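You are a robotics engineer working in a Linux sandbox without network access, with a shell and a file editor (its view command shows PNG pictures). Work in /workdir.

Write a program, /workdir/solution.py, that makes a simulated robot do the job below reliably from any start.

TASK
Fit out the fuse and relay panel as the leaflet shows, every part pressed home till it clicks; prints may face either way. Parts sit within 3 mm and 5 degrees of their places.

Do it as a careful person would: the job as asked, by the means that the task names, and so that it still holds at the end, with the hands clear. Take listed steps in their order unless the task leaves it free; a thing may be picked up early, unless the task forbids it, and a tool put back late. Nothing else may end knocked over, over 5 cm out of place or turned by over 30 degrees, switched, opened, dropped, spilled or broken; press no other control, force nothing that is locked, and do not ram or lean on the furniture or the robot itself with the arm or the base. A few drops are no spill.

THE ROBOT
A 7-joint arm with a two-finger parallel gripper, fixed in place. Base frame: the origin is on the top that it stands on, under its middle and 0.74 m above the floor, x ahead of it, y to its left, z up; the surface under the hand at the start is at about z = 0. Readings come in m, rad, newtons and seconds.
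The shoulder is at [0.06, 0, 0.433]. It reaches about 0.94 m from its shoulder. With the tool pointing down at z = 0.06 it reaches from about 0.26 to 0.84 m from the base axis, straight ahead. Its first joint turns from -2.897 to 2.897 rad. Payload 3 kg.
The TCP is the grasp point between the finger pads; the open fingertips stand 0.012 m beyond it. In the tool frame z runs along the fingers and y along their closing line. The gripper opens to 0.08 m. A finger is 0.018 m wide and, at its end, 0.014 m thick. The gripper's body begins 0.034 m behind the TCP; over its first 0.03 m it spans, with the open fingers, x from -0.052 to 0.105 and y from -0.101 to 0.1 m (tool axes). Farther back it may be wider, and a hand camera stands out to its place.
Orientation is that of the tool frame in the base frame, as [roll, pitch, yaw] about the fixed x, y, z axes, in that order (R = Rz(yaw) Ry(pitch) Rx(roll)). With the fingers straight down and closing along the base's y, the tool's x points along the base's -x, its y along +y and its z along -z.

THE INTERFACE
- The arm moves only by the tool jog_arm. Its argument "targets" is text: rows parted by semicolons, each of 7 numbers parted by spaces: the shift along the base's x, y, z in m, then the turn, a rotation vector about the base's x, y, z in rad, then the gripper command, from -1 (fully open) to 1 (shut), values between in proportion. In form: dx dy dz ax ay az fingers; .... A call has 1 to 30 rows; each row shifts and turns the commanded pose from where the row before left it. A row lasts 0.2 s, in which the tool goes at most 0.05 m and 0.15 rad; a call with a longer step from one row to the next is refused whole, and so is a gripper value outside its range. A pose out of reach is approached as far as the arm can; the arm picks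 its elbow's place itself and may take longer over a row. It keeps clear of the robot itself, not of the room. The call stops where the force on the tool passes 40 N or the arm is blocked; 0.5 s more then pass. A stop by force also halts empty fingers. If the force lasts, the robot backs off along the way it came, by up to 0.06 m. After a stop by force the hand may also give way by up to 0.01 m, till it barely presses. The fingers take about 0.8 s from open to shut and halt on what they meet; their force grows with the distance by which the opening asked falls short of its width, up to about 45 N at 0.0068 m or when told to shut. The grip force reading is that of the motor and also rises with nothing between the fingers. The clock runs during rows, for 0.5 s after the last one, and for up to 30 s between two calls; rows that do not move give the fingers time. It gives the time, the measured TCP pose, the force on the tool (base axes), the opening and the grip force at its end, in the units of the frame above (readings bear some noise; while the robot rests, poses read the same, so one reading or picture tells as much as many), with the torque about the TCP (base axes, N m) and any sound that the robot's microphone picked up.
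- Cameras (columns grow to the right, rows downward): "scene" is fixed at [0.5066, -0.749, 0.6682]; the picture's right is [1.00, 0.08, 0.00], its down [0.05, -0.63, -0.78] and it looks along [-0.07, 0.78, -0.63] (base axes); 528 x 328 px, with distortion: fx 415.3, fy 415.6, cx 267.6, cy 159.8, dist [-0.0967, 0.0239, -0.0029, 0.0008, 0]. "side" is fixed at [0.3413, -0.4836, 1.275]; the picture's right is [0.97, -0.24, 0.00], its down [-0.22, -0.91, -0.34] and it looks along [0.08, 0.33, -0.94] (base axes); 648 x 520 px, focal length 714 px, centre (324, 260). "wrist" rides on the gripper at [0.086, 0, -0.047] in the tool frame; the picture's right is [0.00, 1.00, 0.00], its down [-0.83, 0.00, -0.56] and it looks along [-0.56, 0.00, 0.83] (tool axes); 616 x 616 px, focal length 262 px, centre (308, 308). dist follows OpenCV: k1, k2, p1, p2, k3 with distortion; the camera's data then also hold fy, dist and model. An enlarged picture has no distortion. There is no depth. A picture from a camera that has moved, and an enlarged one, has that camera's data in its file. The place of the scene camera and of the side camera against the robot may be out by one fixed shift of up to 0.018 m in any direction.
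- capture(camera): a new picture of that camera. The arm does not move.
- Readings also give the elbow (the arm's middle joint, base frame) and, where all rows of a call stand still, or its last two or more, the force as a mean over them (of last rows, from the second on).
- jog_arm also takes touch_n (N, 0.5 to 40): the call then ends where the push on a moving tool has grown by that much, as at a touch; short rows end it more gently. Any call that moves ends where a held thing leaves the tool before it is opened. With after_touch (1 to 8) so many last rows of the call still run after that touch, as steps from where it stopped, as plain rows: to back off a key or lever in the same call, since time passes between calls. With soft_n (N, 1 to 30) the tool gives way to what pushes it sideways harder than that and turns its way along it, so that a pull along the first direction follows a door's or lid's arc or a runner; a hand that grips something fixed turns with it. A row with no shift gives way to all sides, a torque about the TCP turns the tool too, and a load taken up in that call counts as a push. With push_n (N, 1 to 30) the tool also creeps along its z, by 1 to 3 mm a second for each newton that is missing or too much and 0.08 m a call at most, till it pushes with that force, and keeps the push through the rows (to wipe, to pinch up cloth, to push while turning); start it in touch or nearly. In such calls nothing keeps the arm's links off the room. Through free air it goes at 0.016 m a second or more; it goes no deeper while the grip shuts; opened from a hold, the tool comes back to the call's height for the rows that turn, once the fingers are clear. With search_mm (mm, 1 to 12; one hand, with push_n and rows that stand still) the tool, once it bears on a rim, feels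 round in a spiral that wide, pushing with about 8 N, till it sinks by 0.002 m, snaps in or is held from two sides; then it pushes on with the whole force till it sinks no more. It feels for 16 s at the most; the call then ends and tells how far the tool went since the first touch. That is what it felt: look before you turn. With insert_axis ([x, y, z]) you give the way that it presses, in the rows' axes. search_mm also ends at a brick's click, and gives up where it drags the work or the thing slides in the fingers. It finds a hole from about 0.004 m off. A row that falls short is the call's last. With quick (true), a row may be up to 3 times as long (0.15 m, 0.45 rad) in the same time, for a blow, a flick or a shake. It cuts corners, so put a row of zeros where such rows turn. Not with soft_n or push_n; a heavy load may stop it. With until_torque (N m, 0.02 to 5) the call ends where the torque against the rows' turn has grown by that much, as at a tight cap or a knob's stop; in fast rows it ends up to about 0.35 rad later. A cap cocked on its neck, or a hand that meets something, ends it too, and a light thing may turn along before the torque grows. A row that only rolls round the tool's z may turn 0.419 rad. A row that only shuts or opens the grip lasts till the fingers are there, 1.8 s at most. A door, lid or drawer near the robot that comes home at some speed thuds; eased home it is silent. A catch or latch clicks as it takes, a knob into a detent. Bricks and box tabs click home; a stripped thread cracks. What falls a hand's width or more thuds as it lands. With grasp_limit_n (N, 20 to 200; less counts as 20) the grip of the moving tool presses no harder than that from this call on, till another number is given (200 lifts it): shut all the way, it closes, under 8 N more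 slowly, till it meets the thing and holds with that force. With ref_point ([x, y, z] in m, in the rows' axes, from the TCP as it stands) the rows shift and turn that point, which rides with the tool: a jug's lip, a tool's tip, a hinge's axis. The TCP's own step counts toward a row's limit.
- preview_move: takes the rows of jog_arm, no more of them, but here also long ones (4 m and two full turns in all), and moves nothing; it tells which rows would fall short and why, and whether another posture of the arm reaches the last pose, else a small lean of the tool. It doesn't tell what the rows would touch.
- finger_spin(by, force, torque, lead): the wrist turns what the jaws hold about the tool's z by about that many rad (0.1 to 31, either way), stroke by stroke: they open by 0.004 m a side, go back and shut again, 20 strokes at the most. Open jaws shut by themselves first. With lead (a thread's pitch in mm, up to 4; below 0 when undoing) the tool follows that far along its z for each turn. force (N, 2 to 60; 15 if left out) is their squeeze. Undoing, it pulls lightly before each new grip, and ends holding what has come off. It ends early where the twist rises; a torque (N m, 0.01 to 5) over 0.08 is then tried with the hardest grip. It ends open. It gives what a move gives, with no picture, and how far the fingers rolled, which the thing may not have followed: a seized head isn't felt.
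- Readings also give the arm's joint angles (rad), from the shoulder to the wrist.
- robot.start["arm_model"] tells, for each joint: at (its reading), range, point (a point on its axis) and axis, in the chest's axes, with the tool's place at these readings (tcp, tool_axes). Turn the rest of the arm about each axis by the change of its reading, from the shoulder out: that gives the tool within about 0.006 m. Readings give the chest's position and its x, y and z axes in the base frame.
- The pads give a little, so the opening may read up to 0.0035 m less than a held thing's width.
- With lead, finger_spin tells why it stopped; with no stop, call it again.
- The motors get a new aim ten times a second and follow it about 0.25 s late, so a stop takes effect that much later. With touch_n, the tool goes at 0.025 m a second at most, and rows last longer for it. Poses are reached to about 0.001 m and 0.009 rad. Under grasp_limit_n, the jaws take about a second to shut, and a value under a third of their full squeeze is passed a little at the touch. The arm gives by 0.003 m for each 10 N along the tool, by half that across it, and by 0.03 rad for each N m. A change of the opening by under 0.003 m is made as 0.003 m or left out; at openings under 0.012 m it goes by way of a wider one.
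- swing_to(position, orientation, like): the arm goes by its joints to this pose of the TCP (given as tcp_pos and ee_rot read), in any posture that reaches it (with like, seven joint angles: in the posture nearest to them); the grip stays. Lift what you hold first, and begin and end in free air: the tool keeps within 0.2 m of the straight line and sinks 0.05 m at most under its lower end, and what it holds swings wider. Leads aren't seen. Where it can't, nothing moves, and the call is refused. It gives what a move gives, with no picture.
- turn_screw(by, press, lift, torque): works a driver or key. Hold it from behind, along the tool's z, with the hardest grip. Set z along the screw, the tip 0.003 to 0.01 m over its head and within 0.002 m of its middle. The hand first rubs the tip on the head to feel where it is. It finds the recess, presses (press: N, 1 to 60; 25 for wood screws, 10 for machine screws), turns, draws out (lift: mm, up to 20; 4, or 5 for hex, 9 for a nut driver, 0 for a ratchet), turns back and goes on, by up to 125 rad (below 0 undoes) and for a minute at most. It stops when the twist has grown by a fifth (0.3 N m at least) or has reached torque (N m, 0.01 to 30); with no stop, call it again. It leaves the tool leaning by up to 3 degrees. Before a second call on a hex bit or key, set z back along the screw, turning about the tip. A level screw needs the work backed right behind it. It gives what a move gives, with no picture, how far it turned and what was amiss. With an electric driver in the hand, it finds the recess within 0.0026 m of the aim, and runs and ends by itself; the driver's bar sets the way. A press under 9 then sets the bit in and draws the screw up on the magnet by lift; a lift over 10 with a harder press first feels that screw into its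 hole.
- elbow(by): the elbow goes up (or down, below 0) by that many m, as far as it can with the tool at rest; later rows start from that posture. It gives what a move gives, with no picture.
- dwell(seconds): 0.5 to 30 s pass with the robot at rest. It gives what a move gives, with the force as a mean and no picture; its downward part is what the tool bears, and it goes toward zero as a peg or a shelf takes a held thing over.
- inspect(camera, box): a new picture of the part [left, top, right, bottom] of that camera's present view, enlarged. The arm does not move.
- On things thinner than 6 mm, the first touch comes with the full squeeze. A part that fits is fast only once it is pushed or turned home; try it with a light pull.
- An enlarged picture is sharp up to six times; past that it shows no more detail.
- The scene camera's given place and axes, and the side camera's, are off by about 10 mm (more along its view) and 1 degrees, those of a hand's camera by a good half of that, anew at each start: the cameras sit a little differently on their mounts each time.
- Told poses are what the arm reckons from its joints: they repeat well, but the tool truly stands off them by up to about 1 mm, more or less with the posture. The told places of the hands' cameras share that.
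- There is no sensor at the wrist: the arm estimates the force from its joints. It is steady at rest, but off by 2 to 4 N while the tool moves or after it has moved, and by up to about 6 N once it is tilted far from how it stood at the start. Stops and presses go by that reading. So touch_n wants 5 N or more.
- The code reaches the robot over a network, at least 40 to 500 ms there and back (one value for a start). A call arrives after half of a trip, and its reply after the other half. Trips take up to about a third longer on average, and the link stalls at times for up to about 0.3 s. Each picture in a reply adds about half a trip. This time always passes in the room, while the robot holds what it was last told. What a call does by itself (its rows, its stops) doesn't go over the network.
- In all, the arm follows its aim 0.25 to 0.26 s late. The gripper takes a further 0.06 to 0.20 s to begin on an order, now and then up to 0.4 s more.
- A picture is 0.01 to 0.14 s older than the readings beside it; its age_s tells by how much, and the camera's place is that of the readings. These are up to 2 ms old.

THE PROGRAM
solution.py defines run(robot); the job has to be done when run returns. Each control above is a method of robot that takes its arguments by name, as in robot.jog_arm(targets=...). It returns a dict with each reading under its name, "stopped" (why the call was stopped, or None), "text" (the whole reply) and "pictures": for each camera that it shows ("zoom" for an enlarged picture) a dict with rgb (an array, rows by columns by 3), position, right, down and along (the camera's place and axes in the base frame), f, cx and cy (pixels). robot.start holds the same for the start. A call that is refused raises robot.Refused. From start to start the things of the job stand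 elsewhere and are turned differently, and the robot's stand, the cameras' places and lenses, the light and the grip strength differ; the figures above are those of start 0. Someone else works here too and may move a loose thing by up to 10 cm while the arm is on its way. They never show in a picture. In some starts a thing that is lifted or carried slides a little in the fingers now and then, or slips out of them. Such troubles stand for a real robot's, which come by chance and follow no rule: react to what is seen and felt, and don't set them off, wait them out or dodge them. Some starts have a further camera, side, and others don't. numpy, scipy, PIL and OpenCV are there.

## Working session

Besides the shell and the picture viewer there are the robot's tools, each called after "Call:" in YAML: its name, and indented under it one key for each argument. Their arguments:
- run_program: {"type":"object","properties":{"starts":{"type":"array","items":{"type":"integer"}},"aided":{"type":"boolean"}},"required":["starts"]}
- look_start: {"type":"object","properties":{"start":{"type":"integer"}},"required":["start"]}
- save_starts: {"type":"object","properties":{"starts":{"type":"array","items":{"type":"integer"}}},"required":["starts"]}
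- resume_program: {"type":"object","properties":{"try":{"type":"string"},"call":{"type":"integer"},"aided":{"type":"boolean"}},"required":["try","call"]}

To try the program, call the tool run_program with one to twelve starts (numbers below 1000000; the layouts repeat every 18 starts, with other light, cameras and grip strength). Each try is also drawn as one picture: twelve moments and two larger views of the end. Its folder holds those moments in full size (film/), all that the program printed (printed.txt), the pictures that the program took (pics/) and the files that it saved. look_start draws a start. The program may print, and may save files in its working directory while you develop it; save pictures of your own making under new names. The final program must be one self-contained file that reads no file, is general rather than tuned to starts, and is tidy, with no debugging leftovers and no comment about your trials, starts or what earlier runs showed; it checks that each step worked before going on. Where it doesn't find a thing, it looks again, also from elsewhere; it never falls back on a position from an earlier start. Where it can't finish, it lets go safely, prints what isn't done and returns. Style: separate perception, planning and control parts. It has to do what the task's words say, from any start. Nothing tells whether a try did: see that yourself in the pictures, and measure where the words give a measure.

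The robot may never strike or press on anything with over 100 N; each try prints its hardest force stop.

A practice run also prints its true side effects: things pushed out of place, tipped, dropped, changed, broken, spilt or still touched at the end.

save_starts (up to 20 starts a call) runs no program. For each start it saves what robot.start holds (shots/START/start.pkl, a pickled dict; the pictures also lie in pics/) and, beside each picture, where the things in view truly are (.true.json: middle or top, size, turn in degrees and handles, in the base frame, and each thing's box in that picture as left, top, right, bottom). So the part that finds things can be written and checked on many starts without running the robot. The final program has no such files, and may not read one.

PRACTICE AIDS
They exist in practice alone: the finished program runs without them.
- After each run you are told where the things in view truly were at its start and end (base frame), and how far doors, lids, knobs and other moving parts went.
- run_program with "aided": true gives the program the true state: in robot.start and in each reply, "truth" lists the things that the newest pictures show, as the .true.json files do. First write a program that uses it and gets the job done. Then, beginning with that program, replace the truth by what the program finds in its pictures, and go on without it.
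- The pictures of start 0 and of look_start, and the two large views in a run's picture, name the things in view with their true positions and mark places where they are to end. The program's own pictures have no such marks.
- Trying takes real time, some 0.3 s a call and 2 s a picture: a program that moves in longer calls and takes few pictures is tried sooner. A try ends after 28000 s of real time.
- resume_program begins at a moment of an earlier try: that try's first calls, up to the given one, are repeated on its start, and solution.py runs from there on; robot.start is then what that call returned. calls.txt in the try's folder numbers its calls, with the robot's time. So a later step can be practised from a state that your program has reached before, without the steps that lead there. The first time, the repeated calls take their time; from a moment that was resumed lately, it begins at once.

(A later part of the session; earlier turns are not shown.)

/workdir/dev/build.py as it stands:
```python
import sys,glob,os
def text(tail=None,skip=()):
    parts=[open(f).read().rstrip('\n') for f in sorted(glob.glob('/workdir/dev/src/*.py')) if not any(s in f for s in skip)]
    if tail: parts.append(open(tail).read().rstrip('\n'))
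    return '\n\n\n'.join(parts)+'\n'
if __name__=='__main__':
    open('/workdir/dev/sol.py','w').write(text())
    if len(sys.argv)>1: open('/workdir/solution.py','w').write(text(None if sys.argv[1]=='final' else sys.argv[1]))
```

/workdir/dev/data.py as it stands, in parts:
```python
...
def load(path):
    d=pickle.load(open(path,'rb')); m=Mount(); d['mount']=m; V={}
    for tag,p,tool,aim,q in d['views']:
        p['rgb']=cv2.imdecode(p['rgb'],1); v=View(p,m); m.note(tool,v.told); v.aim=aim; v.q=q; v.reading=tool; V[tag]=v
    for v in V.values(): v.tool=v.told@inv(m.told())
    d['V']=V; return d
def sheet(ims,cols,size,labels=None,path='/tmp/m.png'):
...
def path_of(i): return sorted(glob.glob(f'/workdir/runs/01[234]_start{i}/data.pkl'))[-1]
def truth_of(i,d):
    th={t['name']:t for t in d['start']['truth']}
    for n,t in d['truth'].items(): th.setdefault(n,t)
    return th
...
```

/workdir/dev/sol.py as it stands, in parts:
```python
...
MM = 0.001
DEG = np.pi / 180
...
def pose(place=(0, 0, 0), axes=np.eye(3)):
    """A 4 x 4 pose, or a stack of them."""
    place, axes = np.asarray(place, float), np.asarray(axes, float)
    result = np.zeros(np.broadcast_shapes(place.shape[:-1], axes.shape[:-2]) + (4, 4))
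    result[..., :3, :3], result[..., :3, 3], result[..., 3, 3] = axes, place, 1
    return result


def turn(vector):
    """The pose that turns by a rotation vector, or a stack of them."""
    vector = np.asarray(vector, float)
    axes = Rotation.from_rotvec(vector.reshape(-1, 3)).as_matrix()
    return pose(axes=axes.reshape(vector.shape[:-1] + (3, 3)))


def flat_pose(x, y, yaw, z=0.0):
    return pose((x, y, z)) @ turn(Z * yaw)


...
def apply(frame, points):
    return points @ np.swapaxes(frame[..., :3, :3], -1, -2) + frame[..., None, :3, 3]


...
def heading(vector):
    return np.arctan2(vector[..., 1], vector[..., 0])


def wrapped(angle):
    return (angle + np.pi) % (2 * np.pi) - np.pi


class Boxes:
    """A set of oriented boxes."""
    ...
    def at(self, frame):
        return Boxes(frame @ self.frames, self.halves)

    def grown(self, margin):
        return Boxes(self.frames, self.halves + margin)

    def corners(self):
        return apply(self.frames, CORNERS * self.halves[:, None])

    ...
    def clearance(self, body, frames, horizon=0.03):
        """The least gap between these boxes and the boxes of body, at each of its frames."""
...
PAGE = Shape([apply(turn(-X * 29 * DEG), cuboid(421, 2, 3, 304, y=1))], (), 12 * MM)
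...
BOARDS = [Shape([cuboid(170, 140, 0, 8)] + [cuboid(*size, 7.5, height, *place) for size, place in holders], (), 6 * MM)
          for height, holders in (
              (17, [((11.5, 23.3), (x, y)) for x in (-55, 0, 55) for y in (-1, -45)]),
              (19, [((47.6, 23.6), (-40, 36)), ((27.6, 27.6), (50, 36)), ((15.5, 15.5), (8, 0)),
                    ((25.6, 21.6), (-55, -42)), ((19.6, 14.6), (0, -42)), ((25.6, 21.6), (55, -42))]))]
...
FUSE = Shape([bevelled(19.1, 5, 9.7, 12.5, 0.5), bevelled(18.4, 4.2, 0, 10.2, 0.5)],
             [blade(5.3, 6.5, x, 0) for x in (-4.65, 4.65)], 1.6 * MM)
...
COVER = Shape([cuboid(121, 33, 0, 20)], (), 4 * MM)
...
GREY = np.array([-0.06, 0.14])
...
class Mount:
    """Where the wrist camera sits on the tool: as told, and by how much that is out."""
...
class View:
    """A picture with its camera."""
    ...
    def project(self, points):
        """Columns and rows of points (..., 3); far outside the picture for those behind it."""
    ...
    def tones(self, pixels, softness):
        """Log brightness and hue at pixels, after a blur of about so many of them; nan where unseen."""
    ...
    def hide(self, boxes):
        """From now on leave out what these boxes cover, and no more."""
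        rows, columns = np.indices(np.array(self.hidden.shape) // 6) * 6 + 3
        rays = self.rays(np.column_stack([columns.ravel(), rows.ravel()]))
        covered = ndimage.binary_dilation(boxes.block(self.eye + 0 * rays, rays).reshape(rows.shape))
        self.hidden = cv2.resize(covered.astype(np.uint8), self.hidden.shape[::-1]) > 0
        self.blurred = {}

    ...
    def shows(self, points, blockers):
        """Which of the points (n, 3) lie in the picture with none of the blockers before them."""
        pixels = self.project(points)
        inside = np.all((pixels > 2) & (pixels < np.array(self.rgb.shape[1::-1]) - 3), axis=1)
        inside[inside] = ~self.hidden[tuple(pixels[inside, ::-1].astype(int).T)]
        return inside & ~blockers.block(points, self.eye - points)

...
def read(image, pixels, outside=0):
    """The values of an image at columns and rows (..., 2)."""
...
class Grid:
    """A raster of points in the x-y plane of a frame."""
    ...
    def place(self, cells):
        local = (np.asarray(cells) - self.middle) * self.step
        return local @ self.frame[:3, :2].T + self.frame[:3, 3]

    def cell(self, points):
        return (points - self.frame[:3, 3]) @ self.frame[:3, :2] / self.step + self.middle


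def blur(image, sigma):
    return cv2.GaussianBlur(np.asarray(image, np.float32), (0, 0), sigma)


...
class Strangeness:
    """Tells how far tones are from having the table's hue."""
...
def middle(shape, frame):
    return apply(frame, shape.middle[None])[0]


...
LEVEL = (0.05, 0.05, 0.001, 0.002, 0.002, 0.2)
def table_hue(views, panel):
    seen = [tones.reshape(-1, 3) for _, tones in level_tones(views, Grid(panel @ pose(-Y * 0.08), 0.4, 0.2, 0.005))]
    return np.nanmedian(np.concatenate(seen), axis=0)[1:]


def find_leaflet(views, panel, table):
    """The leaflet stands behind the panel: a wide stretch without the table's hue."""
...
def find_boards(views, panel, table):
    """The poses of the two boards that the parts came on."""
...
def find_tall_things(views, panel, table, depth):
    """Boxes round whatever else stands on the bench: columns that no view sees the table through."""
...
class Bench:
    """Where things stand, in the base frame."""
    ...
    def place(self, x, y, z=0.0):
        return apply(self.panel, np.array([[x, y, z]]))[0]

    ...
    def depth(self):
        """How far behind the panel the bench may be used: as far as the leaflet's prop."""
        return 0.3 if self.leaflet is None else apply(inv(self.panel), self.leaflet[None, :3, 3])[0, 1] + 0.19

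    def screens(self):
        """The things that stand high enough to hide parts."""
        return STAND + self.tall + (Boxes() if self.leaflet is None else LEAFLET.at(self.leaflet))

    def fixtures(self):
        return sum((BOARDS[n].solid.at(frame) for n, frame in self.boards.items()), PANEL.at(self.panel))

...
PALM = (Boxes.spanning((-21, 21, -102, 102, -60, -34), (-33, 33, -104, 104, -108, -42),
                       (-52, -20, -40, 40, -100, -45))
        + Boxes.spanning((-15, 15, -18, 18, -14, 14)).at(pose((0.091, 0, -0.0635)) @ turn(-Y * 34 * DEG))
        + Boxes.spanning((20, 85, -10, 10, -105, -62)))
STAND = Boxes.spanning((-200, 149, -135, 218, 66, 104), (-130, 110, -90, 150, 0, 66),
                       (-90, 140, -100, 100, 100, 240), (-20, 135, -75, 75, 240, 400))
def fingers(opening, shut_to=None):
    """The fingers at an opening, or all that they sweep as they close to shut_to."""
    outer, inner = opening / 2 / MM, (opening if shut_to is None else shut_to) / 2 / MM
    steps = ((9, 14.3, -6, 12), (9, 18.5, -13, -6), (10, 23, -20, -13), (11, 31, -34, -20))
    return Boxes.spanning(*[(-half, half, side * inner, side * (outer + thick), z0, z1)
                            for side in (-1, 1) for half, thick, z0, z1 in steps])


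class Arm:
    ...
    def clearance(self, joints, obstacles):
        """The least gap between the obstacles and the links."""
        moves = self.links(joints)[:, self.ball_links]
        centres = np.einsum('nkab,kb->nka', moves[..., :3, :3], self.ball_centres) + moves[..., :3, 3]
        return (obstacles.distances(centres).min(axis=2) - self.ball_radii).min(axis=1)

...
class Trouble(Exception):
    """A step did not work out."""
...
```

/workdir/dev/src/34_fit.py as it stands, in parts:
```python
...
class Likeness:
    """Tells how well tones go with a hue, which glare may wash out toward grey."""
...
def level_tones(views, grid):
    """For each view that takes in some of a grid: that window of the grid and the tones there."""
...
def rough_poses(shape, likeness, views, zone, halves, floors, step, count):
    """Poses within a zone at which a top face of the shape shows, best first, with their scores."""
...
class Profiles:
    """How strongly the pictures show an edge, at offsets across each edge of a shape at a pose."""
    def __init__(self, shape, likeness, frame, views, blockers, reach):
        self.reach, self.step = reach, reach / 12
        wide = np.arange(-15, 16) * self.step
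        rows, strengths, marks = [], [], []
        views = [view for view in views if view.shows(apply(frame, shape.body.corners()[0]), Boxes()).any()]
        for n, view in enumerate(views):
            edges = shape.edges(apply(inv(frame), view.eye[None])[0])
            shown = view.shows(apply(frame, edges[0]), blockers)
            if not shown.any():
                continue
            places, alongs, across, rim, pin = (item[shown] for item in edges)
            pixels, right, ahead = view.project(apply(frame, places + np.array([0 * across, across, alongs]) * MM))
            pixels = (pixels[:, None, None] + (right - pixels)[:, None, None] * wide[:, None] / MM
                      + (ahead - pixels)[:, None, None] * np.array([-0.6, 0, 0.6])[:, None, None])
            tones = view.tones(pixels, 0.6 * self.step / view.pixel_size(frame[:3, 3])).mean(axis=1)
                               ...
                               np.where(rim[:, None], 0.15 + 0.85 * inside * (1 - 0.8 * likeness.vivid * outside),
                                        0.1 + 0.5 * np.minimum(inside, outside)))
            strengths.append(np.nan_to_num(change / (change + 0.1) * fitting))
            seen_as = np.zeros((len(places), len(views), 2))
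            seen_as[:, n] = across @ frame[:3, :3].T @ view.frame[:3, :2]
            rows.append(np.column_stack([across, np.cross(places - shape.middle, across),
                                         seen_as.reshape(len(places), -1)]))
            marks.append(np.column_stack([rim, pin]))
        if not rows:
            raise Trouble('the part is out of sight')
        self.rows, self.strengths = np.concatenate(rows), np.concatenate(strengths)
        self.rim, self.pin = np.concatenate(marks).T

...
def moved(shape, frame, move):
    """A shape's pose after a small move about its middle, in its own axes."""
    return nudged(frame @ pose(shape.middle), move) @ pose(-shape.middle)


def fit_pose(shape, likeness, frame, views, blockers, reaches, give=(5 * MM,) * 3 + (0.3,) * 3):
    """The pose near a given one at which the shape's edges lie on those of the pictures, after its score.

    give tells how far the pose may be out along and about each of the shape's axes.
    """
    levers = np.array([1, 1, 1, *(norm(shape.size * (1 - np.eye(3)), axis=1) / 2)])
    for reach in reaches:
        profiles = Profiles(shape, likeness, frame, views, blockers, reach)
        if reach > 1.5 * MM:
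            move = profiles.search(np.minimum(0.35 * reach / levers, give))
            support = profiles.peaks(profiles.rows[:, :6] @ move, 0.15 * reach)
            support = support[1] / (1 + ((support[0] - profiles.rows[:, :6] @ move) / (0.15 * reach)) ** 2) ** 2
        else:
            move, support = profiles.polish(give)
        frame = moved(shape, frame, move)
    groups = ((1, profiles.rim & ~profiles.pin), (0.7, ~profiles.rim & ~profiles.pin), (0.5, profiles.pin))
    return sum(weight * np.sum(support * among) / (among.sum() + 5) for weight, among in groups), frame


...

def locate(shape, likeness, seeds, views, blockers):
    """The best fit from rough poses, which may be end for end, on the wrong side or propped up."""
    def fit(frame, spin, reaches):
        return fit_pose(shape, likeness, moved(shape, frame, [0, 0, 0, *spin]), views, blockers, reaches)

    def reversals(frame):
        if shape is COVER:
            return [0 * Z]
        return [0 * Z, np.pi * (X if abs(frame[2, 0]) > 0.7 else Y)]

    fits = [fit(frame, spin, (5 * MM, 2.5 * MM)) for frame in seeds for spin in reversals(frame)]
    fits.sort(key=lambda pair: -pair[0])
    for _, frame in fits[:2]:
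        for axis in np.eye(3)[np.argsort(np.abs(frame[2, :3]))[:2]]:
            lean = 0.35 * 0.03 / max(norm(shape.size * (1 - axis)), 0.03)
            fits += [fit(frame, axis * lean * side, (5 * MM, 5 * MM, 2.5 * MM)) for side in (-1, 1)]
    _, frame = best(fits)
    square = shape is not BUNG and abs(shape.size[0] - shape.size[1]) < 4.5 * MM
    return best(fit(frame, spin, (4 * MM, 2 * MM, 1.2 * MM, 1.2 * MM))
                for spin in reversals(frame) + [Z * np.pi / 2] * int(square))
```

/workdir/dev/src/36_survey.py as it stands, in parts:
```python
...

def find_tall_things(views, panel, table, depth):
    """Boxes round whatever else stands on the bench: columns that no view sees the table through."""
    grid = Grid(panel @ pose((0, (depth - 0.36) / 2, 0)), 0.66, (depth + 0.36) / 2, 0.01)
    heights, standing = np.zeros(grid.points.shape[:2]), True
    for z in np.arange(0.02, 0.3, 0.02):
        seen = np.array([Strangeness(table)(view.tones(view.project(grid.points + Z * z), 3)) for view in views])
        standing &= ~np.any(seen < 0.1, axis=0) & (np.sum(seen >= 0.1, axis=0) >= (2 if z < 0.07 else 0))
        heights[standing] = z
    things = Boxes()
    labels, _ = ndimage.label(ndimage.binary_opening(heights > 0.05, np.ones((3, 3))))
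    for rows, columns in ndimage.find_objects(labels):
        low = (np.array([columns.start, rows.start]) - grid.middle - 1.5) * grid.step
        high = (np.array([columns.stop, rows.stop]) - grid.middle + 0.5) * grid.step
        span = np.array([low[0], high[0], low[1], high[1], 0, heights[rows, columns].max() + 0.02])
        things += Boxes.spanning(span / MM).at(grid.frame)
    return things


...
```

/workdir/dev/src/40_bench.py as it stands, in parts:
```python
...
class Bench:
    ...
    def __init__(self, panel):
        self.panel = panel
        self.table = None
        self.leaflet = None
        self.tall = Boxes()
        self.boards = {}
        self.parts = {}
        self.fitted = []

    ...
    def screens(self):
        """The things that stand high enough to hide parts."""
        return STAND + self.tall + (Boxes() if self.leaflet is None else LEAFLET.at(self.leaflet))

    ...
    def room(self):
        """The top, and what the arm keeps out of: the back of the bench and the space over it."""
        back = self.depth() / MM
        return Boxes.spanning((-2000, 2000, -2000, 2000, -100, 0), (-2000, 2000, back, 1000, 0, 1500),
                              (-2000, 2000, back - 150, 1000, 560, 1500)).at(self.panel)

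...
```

```bash
cd /workdir; python3 -c "import os; print(os.uname())"; cat > dev/sv.py <<'EOF'
import sys; sys.path.insert(0,'/workdir/dev')
from data import *
FITS=pickle.load(open('/workdir/dev/fits.pkl','rb'))
def unpack(p,m):
    v=View.__new__(View); v.rgb=cv2.imdecode(p['rgb'],1); v.told=p['told']; v.focal=p['focal']; v.centre=p['centre']; v.lens=None; v.mount=m; v.blurred={}; v.hidden=np.zeros(v.rgb.shape[:2],bool); v.tool=p['tool']; v.opening=p['opening']; return v
def survey(i):
    d=pickle.load(open(glob.glob(f'/workdir/runs/01[56]_start{i}/survey.pkl')[0],'rb')); m=Mount(); m.samples=[d['told']]; m.error=d['error']; d['mount']=m
    for k in ('wide','tiles','cal'): d[k]=[unpack(p,m) for p in d[k]]
    return d
def truths():
    if not os.path.exists('/workdir/dev/th.pkl'):
        out={}
        for i in range(18):
            d=pickle.load(open(path_of(i),'rb')); out[i]=truth_of(i,d)
        pickle.dump(out,open('/workdir/dev/th.pkl','wb'))
    return pickle.load(open('/workdir/dev/th.pkl','rb'))
TH=truths()
def mask(views,boxes,margin=0.003):
    for view in views: view.hide((fingers(view.opening) + PALM[:2]).grown(margin).at(view.tool) + boxes)
EOF
python3 - <<'EOF'
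import sys; sys.path.insert(0,'/workdir/dev')
from sv import *
d=survey(9)
print([ (v.rgb.shape,v.focal[0].round()) for v in d['tiles'][:5]])
sheet([v.rgb for v in d['wide']],3,520,path='/tmp/a.png')
sheet([v.rgb for v in d['tiles']],6,300,path='/tmp/b.png')
k=list(FITS)[0]; print(k,FITS[k]); print(TH[9].keys()); print(TH[9]['five amp fuse'])
EOF
```

```text
posix.uname_result(sysname='Linux', nodename='vm', release='7.3.0-fc-v793', version='#1 SMP PREEMPT_DYNAMIC Tue Jan  1 00:00:00 UTC 1980', machine='x86_64')
[((616, 616, 3), np.float64(811.0)), ((616, 616, 3), np.float64(751.0)), ((616, 616, 3), np.float64(1069.0)), ((616, 616, 3), np.float64(996.0)), ((616, 616, 3), np.float64(803.0))]
(0, '5 A fuse') {'G': array([[-0.528, -0.042,  0.848,  0.326],
       [ 0.849, -0.053,  0.526,  0.079],
       [ 0.023,  0.998,  0.063,  0.011],
       [ 0.   ,  0.   ,  0.   ,  1.   ]]), 'sc': [np.float64(0.4534833302241419), np.float64(0.15045818854117535), np.float64(0.5655960909747556)], 'err': array([-0.137,  0.488,  0.859]), 'tilt': np.float64(86.37975515980985), 'true': {'name': 'five amp fuse', 'centre': [0.329, 0.08, 0.01], 'size': [0.005, 0.019, 0.019], 'yaw': -148.0, 'tilt': 87, 'foot_top_z': [0.007, 0.014]}, 'n': 3, 'ims': [array([[[81, 82, 83],
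        [80, 82, 83],
        [81, 83, 83],
        ...,
        [80, 77, 81],
        [78, 77, 80],
        [79, 80, 84]],

       [[80, 82, 85],
        [84, 84, 87],
        [85, 85, 87],
        ...,
        [78, 77, 79],
        [76, 75, 78],
        [83, 79, 84]],

       [[82, 83, 86],
        [83, 83, 87],
        [85, 83, 87],
        ...,
        [84, 81, 86],
        [83, 80, 87],
        [83, 83, 87]],

       ...,

       [[82, 83, 84],
        [79, 80, 81],
        [80, 81, 82],
        ...,
        [72, 71, 74],
        [72, 70, 73],
        [75, 73, 75]],

       [[84, 84, 85],
        [79, 81, 80],
        [82, 81, 84],
        ...,
        [73, 70, 77],
        [76, 75, 78],
        [76, 75, 77]],

       [[82, 81, 85],
        [80, 83, 84],
        [81, 83, 82],
        ...,
        [71, 72, 75],
        [74, 72, 74],
        [73, 73, 75]]], shape=(200, 200, 3), dtype=uint8), array([[[56, 54, 56],
        [55, 57, 58],
        [59, 61, 59],
        ...,
        [63, 61, 63],
        [59, 59, 61],
        [58, 58, 59]],

       [[57, 57, 58],
        [57, 55, 55],
        [58, 58, 57],
        ...,
        [58, 58, 59],
        [59, 59, 59],
        [57, 56, 58]],

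       [[58, 59, 60],
        [56, 56, 57],
        [53, 53, 53],
        ...,
        [56, 54, 55],
        [56, 56, 56],
        [53, 52, 53]],

       ...,

       [[71, 69, 71],
        [69, 66, 69],
        [69, 67, 67],
        ...,
        [62, 62, 62],
        [64, 65, 65],
        [67, 66, 66]],

       [[70, 71, 72],
        [69, 67, 69],
        [70, 70, 68],
        ...,
        [63, 63, 63],
        [62, 63, 62],
        [63, 64, 65]],

       [[70, 72, 73],
        [69, 70, 69],
        [68, 69, 67],
        ...,
        [61, 65, 63],
        [63, 63, 63],
        [61, 60, 60]]], shape=(200, 200, 3), dtype=uint8), array([[[ 55,  55,  55],
        [ 57,  57,  56],
        [ 55,  58,  56],
        ...,
        [ 86,  85,  87],
        [ 85,  86,  87],
        [ 85,  88,  88]],

       [[ 52,  51,  52],
        [ 50,  51,  50],
        [ 55,  56,  56],
        ...,
        [ 91,  86,  89],
        [ 87,  87,  88],
        [ 87,  89,  92]],

       [[ 56,  55,  56],
        [ 53,  49,  53],
        [ 55,  54,  56],
        ...,
        [ 87,  83,  86],
        [ 87,  85,  88],
        [ 88,  88,  91]],

       ...,

       [[ 95,  96,  98],
        [ 89,  91,  95],
        [ 94,  95,  97],
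        ...,
        [ 92,  92,  95],
        [ 91,  91,  93],
        [ 93,  91,  96]],

       [[ 93,  94,  97],
        [ 95,  96, 100],
        [ 95,  96,  98],
        ...,
        [ 93,  92,  95],
        [ 92,  92,  95],
        [ 93,  91,  95]],

       [[ 95,  97,  98],
        [ 90,  92,  94],
        [ 91,  92,  94],
        ...,
        [ 92,  92,  95],
        [ 91,  89,  95],
        [ 89,  88,  94]]], shape=(200, 200, 3), dtype=uint8)], 'alt': [(np.float64(0.8416021076903424), array([[-0.528, -0.042,  0.848,  0.326],
       [ 0.849, -0.053,  0.526,  0.079],
       [ 0.023,  0.998,  0.063,  0.011],
       [ 0.   ,  0.   ,  0.   ,  1.   ]])), (np.float64(0.5384936315394608), array([[-0.53 ,  0.082, -0.844,  0.337],
       [ 0.848,  0.073, -0.526,  0.086],
       [ 0.018, -0.994, -0.108,  0.012],
       [ 0.   ,  0.   ,  0.   ,  1.   ]]))], 'rel': array([-0.332,  0.02 ,  0.723]), 'med': array([0.195, 0.468, 0.136])}
dict_keys(['five amp fuse', 'ten amp fuse', 'twenty amp fuse', 'fifteen amp fuse', 'seven and a half amp fuse', 'thirty amp fuse', 'starter relay', 'lamp relay', 'flasher unit', 'ignition unit', 'diode block', 'test port bung', 'fuse cover', 'leaflet', 'fuse parts board', 'freeze spray can', 'relay parts board', 'terminal wax tin'])
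{'name': 'five amp fuse', 'centre': [0.422, -0.004, 0.002], 'size': [0.005, 0.019, 0.019], 'yaw': -57.0, 'tilt': 87, 'foot_top_z': [-0.001, 0.006]}
```

View /tmp/a.png

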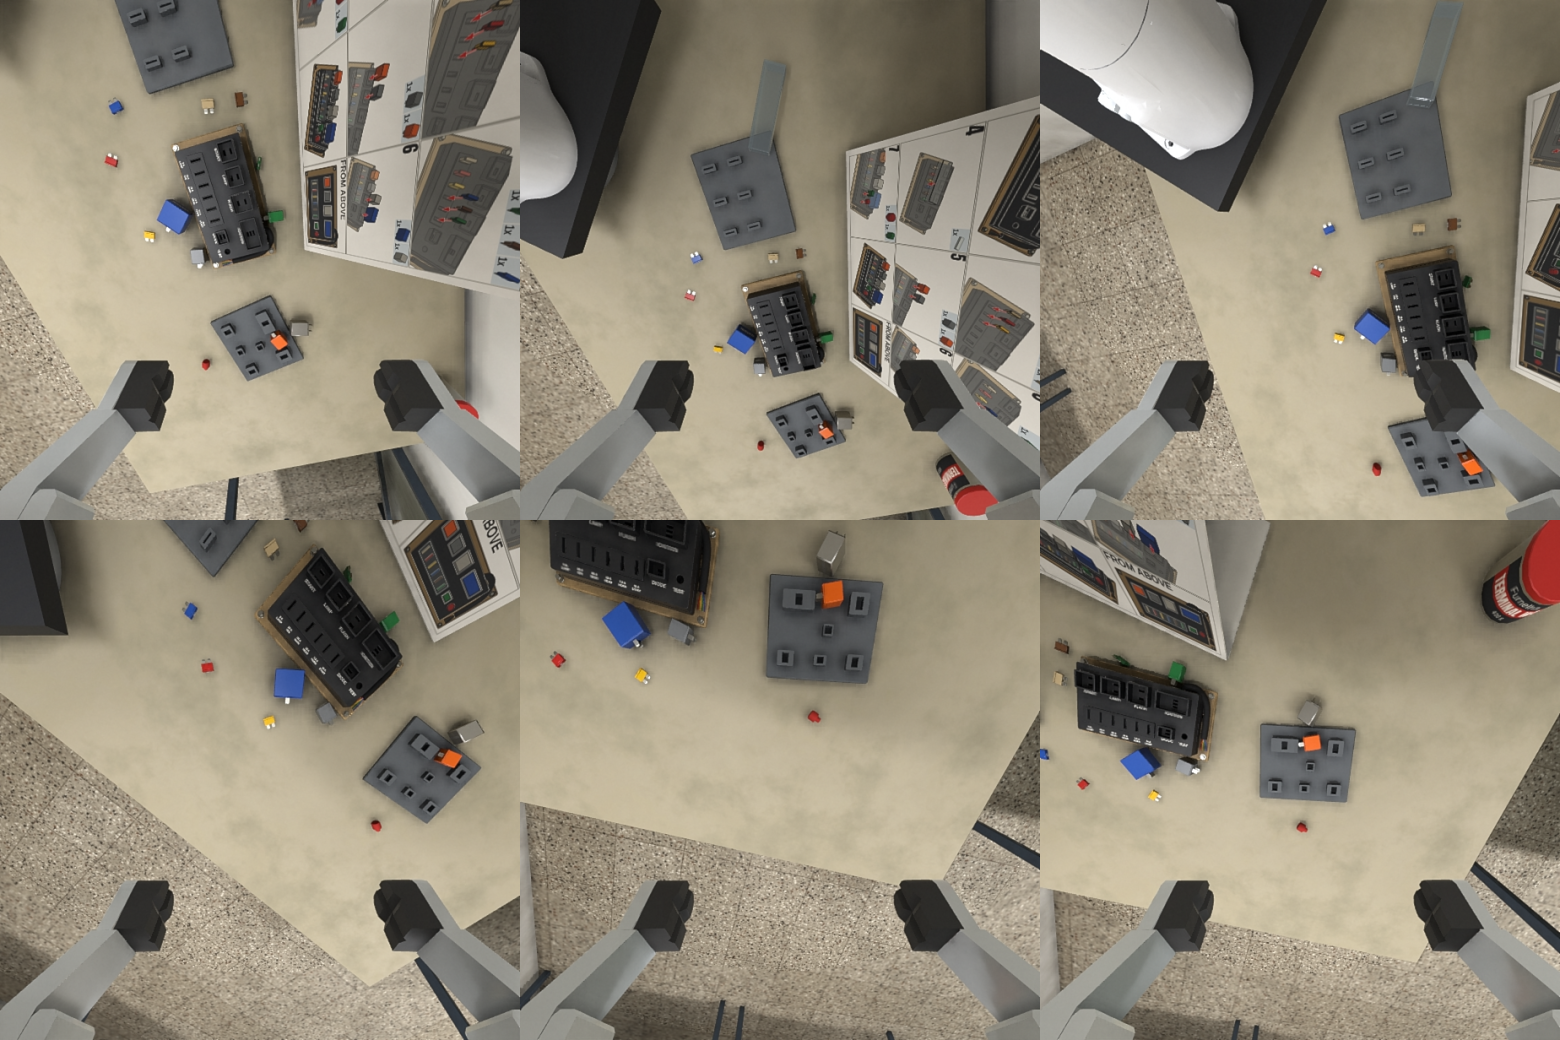

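View /tmp/b.png

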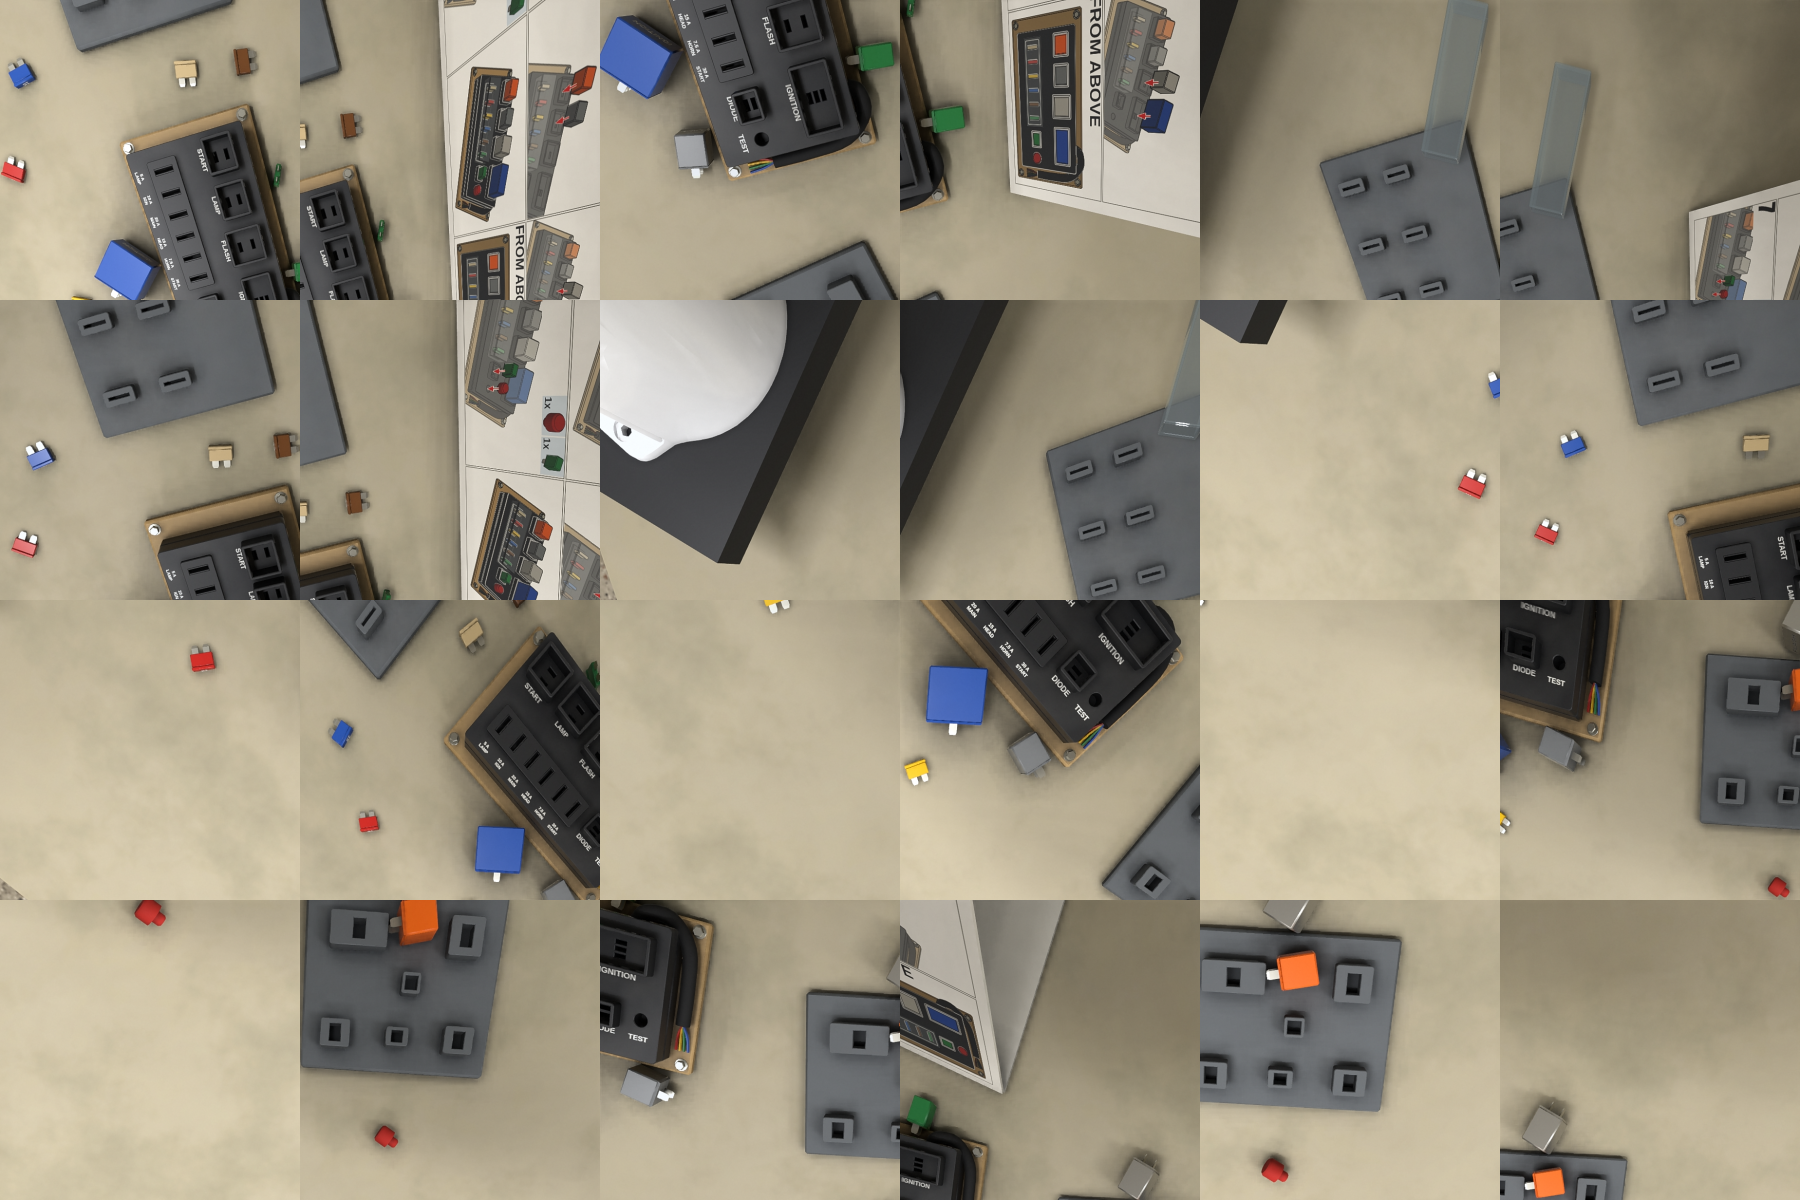

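```bash
cd /workdir; python3 - <<'EOF'
import pickle
F=pickle.load(open('dev/fits.pkl','rb'))
for k,v in F.items(): v.pop('ims',None); v.pop('alt',None)
pickle.dump(F,open('dev/fits.pkl','wb'))
EOF
cat > dev/t_large.py <<'EOF'
from sv import *
out={}
for i in map(int,sys.argv[1:] or range(18)):
    d=survey(i); wide=d['wide']; b=Bench(d['panel']); m=0.003; t=time.time()
    mask(wide,STAND.grown(m)); b.table=table_hue(wide,b.panel); b.leaflet=find_leaflet(wide,b.panel,b.table)
    mask(wide,b.screens().grown(m)); b.boards=find_boards(wide,b.panel,b.table)
    mask(wide,(b.screens()+b.fixtures()).grown(m)); b.tall=find_tall_things(wide,b.panel,b.table,b.depth())
    th=TH[i]; s=''
    for n,name in enumerate(('fuse parts board','relay parts board')):
        s+=' %.0f'%(norm(b.boards[n][:2,3]-th[name]['centre'][:2])*1000) if n in b.boards else ' MISSING'
    s+=' leaf %.0f'%(1000*norm(apply(b.leaflet,PAGE.middle[None])[0][:2]-th['leaflet']['centre'][:2]))
    P=inv(b.panel)
    print(i,'%.1fs'%(time.time()-t),s,'depth %.2f'%b.depth(),'| true',[(apply(P,np.array([th[n]['centre']]))[0]*1000).round().astype(int).tolist() for n in ('freeze spray can','terminal wax tin') if n in th])
    for f,h in zip(b.tall.frames,b.tall.halves): print('     tall',((P@f)[:3,3]*1000).round(),(h*2000).round())
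    out[i]=dict(panel=b.panel,table=b.table,leaflet=b.leaflet,boards=b.boards,tall=(b.tall.frames,b.tall.halves))
if len(sys.argv)==1: pickle.dump(out,open('/workdir/dev/large.pkl','wb'))
EOF
cd dev; OMP_NUM_THREADS=1 python3 t_large.py
```

```text
0 1.3s  21 1 leaf 21 depth 0.36 | true [[-500, 329, 103], [520, 319, 40]]
1 1.2s  3 1 leaf 22 depth 0.38 | true [[-500, 331, 103], [520, 320, 40]]
     tall [-525.  -85.  150.] [100.  60. 300.]
2 1.2s  2 3 leaf 20 depth 0.38 | true [[-498, 332, 103], [522, 317, 40]]
3 1.2s  512 497 leaf 21 depth 0.37 | true [[-502, 328, 103], [518, 321, 40]]
4 1.3s  1 1 leaf 23 depth 0.35 | true [[-499, 332, 103]]
5 1.2s  3 23 leaf 23 depth 0.33 | true [[-500, 331, 103], [520, 321, 40]]
     tall [510. 300. 150.] [ 90.  80. 300.]
6 1.2s  479 482 leaf 21 depth 0.35 | true [[-499, 329, 103]]
7 1.2s  22 3 leaf 21 depth 0.38 | true [[-500, 330, 103], [520, 320, 40]]
8 1.2s  22 2 leaf 22 depth 0.35 | true [[-501, 329, 103], [519, 321, 40]]
     tall [-470. -104.  150.] [ 90.  50. 300.]
     tall [385. -34.  50.] [ 60.  50. 100.]
9 1.1s  1 1 leaf 20 depth 0.34 | true [[-500, 330, 104], [520, 317, 41]]
10 1.1s  1 MISSING leaf 23 depth 0.37 | true [[-499, 331, 103]]
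     tall [ 210. -112.   80.] [110. 120. 160.]
     tall [535. 303. 150.] [140.  90. 300.]
11 1.2s  1 1 leaf 21 depth 0.36 | true [[-500, 331, 102], [520, 318, 39]]
12 1.2s  499 498 leaf 21 depth 0.36 | true [[-499, 331, 103], [521, 318, 40]]
     tall [-450. -158.  150.] [ 50.  50. 300.]
     tall [-605.  -78.  150.] [ 60.  50. 300.]
13 1.2s  505 506 leaf 20 depth 0.38 | true [[-499, 330, 103], [521, 318, 40]]
14 1.2s  2 2 leaf 22 depth 0.37 | true [[-500, 331, 103], [520, 321, 40]]
     tall [-455. -107.  150.] [ 80.  50. 300.]
15 1.2s  0 1 leaf 21 depth 0.38 | true [[-502, 329, 103]]
16 1.2s  2 4 leaf 23 depth 0.36 | true [[-502, 329, 103], [518, 323, 40]]
17 1.3s  4 1 leaf 23 depth 0.37 | true [[-499, 332, 103], [521, 319, 40]]
     tall [510. 296. 150.] [ 90.  70. 300.]
     tall [-370.  316.  150.] [ 90.  70. 300.]
     tall [-265.  316.  150.] [100.  70. 300.]
```

```bash
cd /workdir/dev; cat > /tmp/t.py <<'EOF'
import sys; sys.path.insert(0,'/workdir/dev')
from sv import *
L=pickle.load(open('large.pkl','rb')); ims=[]
for i in range(18):
    d=survey(i); wide=d['wide']; l=L[i]; b=Bench(d['panel']); b.leaflet=l['leaflet']
    mask(wide,b.screens().grown(0.003))
    g=Grid(b.panel,0.7,0.45,0.005)
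    seen=np.array([Strangeness(l['table'])(v.tones(v.project(g.points+Z*0.005),1.5)) for v in wide])
    free=(seen<0.1).sum(0); obs=np.isfinite(seen).sum(0)
    im=np.dstack([(free==0)*(obs>0)*255,np.minimum(free,3)*80,(obs==0)*255]).astype(np.uint8)
    for n in ((-0.5,0.33),(0.52,0.32)):
        c=g.cell(b.place(*n)); cv2.circle(im,(int(c[0]),int(c[1])),8,(255,255,255),1)
    ims.append(im[::-1].copy())
sheet(ims,5,340,list(range(18)),path='/tmp/a.png')
EOF
OMP_NUM_THREADS=1 python3 /tmp/t.py
```

```text
(no output)
```

View /tmp/a.png

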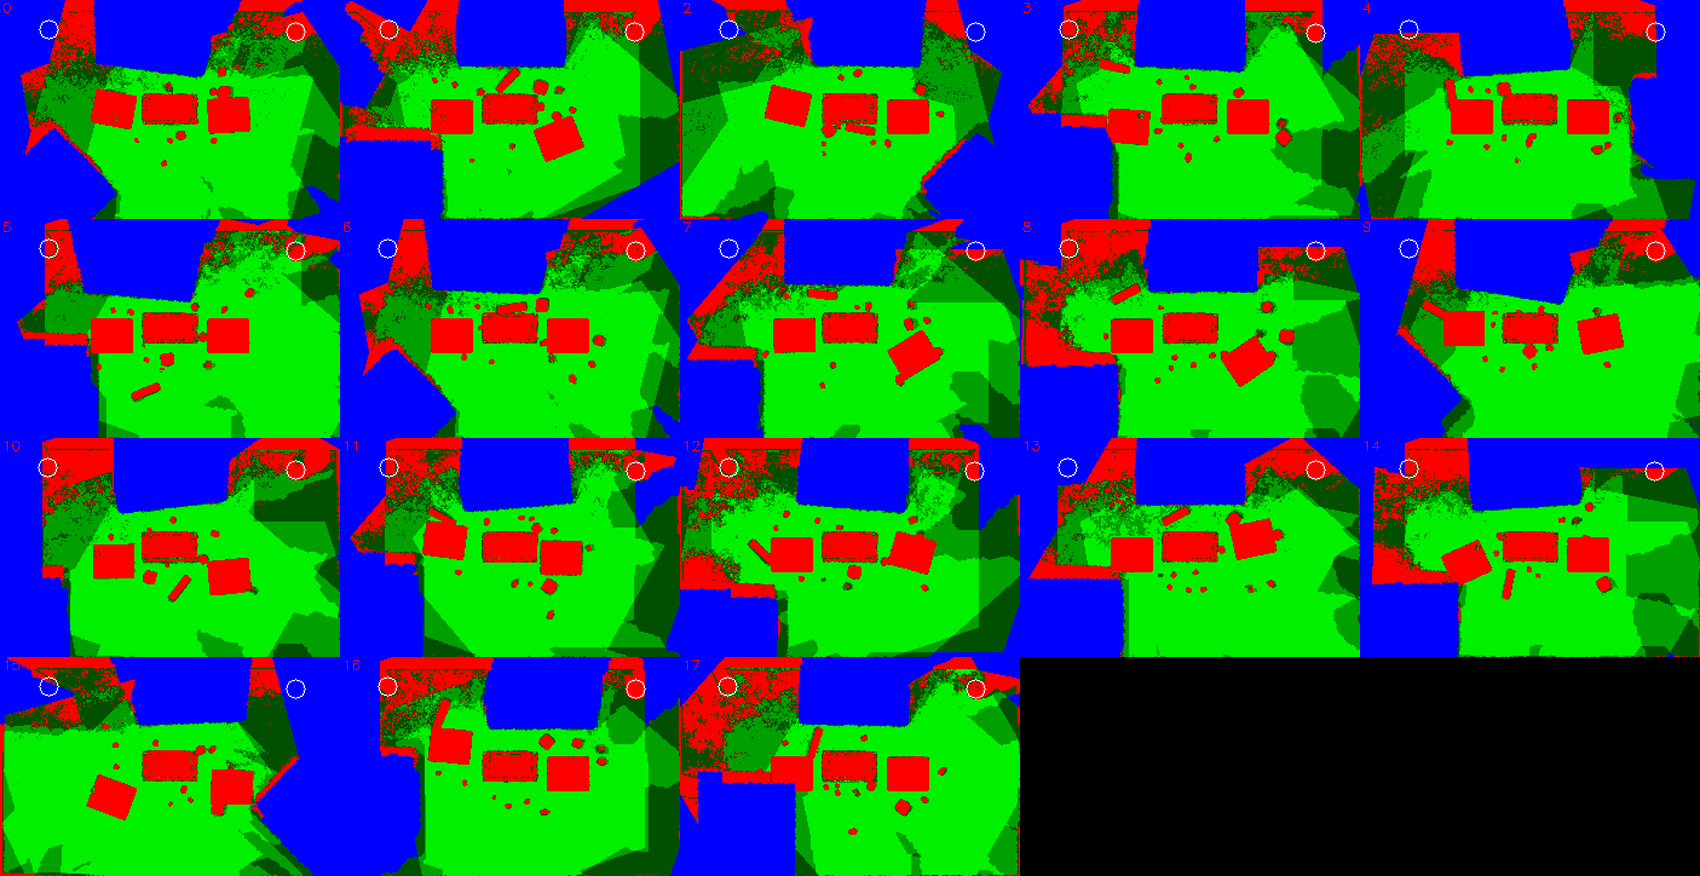

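```bash
cd /workdir/dev; python3 - <<'EOF'
import re
p='src/36_survey.py'; s=open(p).read()
s=s[:s.index('def find_tall_things')]
s+='''def hue_spots(kind, likeness, views, zone, halves, count):
    """The middles of the most marked patches of a part's hue and size."""
    grid = Grid(pose(Z * (0.6 * kind.shape.size.min() + 0.004)) @ zone, *halves, 0.002)
    total = np.zeros(grid.points.shape[:2] + (2,), np.float32)
    for window, tones in level_tones(views, grid):
        hue = likeness(tones)
        total[window] += np.dstack([np.nan_to_num(hue), np.isfinite(hue)])
    hue, size = total[..., 0] / np.maximum(total[..., 1], 1), kind.shape.size.max() / grid.step
    patches = blur(hue, 0.22 * size) - blur(hue, 0.7 * size)
    peaks = np.argwhere((patches == ndimage.maximum_filter(patches, int(size))) & (patches > 0.02))
    peaks = peaks[np.argsort(-patches[tuple(peaks.T)])][:count]
    return grid.place(peaks[:, ::-1]) * [1, 1, 0] + Z * zone[2, 3]


def candidates(kind, table, views, zone, halves, fixtures):
    """Poses within a zone at which a part may lie, best first, with their scores."""
    shape, likeness = kind.shape, Likeness(kind.hue, table)
    step = np.clip(shape.size.max() / 15, 1.0 * MM, 2.2 * MM)
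    floors = zone[2, 3] + np.array([0, 0.008])
    if likeness.vivid or shape is FUSE:
        reach = [0.008 + 0.2 * shape.size.max()] * 2
        rough = [pair for spot in hue_spots(kind, likeness, views, zone, halves, 4 if likeness.vivid else 20)
                 for pair in rough_poses(shape, likeness, views, pose(spot), reach, floors, step, 2)]
    else:
        rough = rough_poses(shape, likeness, views, zone, halves, floors, step, 25)
    rough = [(score, frame) for score, frame in sorted(rough, key=lambda pair: -pair[0])
             if fixtures.clearance(shape.body, frame[None])[0] > -0.0085]
    fits = []
    for score, frame in rough[:8 if likeness.vivid else 16]:
        for spin in reversals(shape, frame):
            fit, fitted = fit_pose(shape, likeness, moved(shape, frame, [0, 0, 0, *spin]), views, fixtures.grown(-MM), (6 * MM, 3 * MM))
            fits.append((fit, fitted, score, fixtures.clearance(shape.body, fitted[None])[0]))
    return sorted(fits, key=lambda fit: -fit[0])
'''
open(p,'w').write(s)
p='src/34_fit.py'; s=open(p).read()
s=s.replace('''    def reversals(frame):
        if shape is COVER:
            return [0 * Z]
        return [0 * Z, np.pi * (X if abs(frame[2, 0]) > 0.7 else Y)]

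''','').replace('reversals(frame)','reversals(shape, frame)')
s=s.replace('''def locate(''','''def reversals(shape, frame):
    """The turns, in a shape's own axes, that leave it as it lies or put it end for end."""
    return [0 * Z] if shape is COVER else [0 * Z, np.pi * (X if abs(frame[2, 0]) > 0.7 else Y)]


def locate(''')
s=s.replace('''        profiles = Profiles(shape, likeness, frame, views, blockers, reach)
''','''        profiles = Profiles(shape, likeness, frame, views, blockers, reach)
        if not len(profiles.rows):
            return 0, frame
''')
s=s.replace('''        rows, strengths, marks = [], [], []
        views = [view for view in views if view.shows(apply(frame, shape.body.corners()[0]), Boxes()).any()]
''','''        views = [view for view in views if view.shows(apply(frame, shape.body.corners()[0]), Boxes()).any()]
        rows, strengths, marks = [np.zeros((0, 6 + 2 * len(views)))], [np.zeros((0, 25))], [np.zeros((0, 2), bool)]
''').replace('''        if not rows:
            raise Trouble('the part is out of sight')
''','')
open(p,'w').write(s)
p='src/40_bench.py'; s=open(p).read()
s=s.replace("        self.tall = Boxes()\n","").replace("STAND + self.tall + ","STAND + ")
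s=s.replace('''        """The top, and what the arm keeps out of: the back of the bench and the space over it."""''','''        """The top, and what the arm keeps out of: the back, the space over it and the unsurveyed corners."""''')
s=s.replace('''                              (-2000, 2000, back - 150, 1000, 560, 1500)).at(self.panel)''','''                              (-2000, 2000, back - 150, 1000, 560, 1500),
                              (-2000, -445, 262, 1000, 0, 230), (445, 2000, 262, 1000, 0, 230)).at(self.panel)''')
open(p,'w').write(s)
EOF
python3 build.py
cat > t_large.py <<'EOF'
from sv import *
out={}
for i in map(int,sys.argv[1:] or range(18)):
    d=survey(i); wide=d['wide']; tiles=d['tiles']; b=Bench(d['panel']); m=0.003; t=time.time()
    mask(wide,STAND.grown(m)); b.table=table_hue(wide,b.panel); b.leaflet=find_leaflet(wide,b.panel,b.table)
    mask(tiles,b.screens().grown(m)); b.boards=find_boards(tiles,b.panel,b.table)
    th=TH[i]; s=''
    for n,name in enumerate(('fuse parts board','relay parts board')):
        s+=' %.0f/%.0f'%(norm(b.boards[n][:2,3]-th[name]['centre'][:2])*1000, wrapped(heading(b.boards[n][:3,0])-th[name]['yaw']*DEG)/DEG) if n in b.boards else ' MISSING'
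    s+=' leaf %.0f'%(1000*norm(apply(b.leaflet,PAGE.middle[None])[0][:2]-th['leaflet']['centre'][:2]))
    print(i,'%.1fs'%(time.time()-t),s)
    out[i]=dict(panel=b.panel,table=b.table,leaflet=b.leaflet,boards=b.boards)
if len(sys.argv)==1: pickle.dump(out,open('/workdir/dev/large.pkl','wb'))
EOF
OMP_NUM_THREADS=1 python3 t_large.py
```

```text
0 1.5s  1/0 1/0 leaf 21
1 1.4s  1/0 1/-1 leaf 22
2 1.4s  1/0 2/0 leaf 20
3 1.3s  1/180 1/-0 leaf 21
4 1.3s  1/0 1/0 leaf 23
5 1.3s  1/0 2/-0 leaf 23
6 1.4s  1/0 1/0 leaf 21
7 1.3s  0/0 1/0 leaf 21
8 1.3s  1/0 1/-0 leaf 22
9 1.3s  1/-0 1/0 leaf 20
10 1.3s  1/0 2/0 leaf 23
11 1.4s  1/0 1/-0 leaf 21
12 1.4s  1/0 1/-0 leaf 21
13 1.3s  1/0 2/0 leaf 20
14 1.4s  2/0 2/-0 leaf 22
15 1.3s  0/0 1/180 leaf 21
16 1.2s  2/-0 2/-0 leaf 23
17 1.3s  3/-180 1/0 leaf 23
```

```bash
cd /workdir/dev; cat >> sv.py <<'EOF'
def bench_of(i):
    l=pickle.load(open('/workdir/dev/large.pkl','rb'))[i]; b=Bench(l['panel']); b.table=l['table']; b.leaflet=l['leaflet']; b.boards=l['boards']; return b
EOF
cat > /tmp/t.py <<'EOF'
import sys; sys.path.insert(0,'/workdir/dev')
from sv import *
for i in range(18):
    d=survey(i); b=bench_of(i); tiles=d['tiles']; mask(tiles,b.screens().grown(0.003)); grey=Likeness(GREY,b.table); s=''
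    for n,name in enumerate(('fuse parts board','relay parts board')):
        t=TH[i][name]; F=flat_pose(*t['centre'][:2],t['yaw']*DEG,b.panel[2,3])
        for R in ((0.01,0.004),(0.01,0.004,0.002,0.0014)):
            s+=' | '+' '.join('%.2f'%fit_pose(BOARDS[m],grey,F@turn(Z*yaw),tiles,Boxes(),R,LEVEL)[0] for m in (n,1-n) for yaw in (0,np.pi))
    print(i,s)
EOF
OMP_NUM_THREADS=1 python3 /tmp/t.py
```

```text
0  | 0.43 0.38 0.33 0.35 | 0.23 0.20 0.19 0.19 | 0.43 0.38 0.39 0.38 | 0.25 0.22 0.23 0.16
1  | 0.48 0.44 0.41 0.42 | 0.24 0.22 0.21 0.21 | 0.43 0.35 0.34 0.34 | 0.19 0.21 0.21 0.20
2  | 0.40 0.32 0.35 0.30 | 0.19 0.19 0.18 0.18 | 0.40 0.39 0.39 0.36 | 0.18 0.17 0.17 0.17
3  | 0.43 0.43 0.42 0.42 | 0.21 0.22 0.21 0.21 | 0.43 0.39 0.38 0.39 | 0.20 0.17 0.17 0.17
4  | 0.46 0.42 0.40 0.40 | 0.27 0.26 0.24 0.24 | 0.51 0.46 0.46 0.46 | 0.27 0.25 0.27 0.25
5  | 0.48 0.44 0.43 0.42 | 0.26 0.26 0.23 0.19 | 0.47 0.41 0.41 0.33 | 0.22 0.21 0.21 0.21
6  | 0.51 0.48 0.44 0.44 | 0.24 0.22 0.21 0.21 | 0.47 0.35 0.41 0.34 | 0.19 0.20 0.21 0.20
7  | 0.55 0.51 0.47 0.48 | 0.26 0.25 0.24 0.23 | 0.42 0.37 0.36 0.37 | 0.19 0.19 0.21 0.21
8  | 0.39 0.38 0.37 0.37 | 0.23 0.21 0.20 0.20 | 0.41 0.35 0.36 0.35 | 0.17 0.16 0.16 0.16
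9  | 0.49 0.46 0.45 0.42 | 0.36 0.33 0.31 0.31 | 0.52 0.45 0.45 0.44 | 0.28 0.25 0.25 0.25
10  | 0.38 0.35 0.31 0.33 | 0.13 0.15 0.14 0.14 | 0.41 0.30 0.34 0.30 | 0.15 0.19 0.17 0.18
11  | 0.45 0.40 0.38 0.38 | 0.24 0.22 0.22 0.21 | 0.45 0.38 0.37 0.38 | 0.21 0.20 0.17 0.19
12  | 0.48 0.43 0.40 0.41 | 0.22 0.20 0.19 0.18 | 0.46 0.39 0.40 0.39 | 0.22 0.20 0.20 0.20
13  | 0.48 0.43 0.40 0.41 | 0.24 0.22 0.21 0.22 | 0.41 0.35 0.34 0.35 | 0.21 0.21 0.21 0.18
14  | 0.50 0.46 0.43 0.44 | 0.32 0.31 0.29 0.29 | 0.54 0.44 0.47 0.46 | 0.31 0.29 0.29 0.29
15  | 0.42 0.39 0.39 0.38 | 0.27 0.27 0.26 0.26 | 0.32 0.32 0.32 0.32 | 0.23 0.20 0.21 0.20
16  | 0.39 0.36 0.34 0.36 | 0.22 0.22 0.22 0.22 | 0.43 0.39 0.40 0.39 | 0.25 0.23 0.24 0.24
17  | 0.31 0.35 0.29 0.34 | 0.19 0.22 0.22 0.23 | 0.48 0.42 0.42 0.42 | 0.22 0.21 0.21 0.21
```

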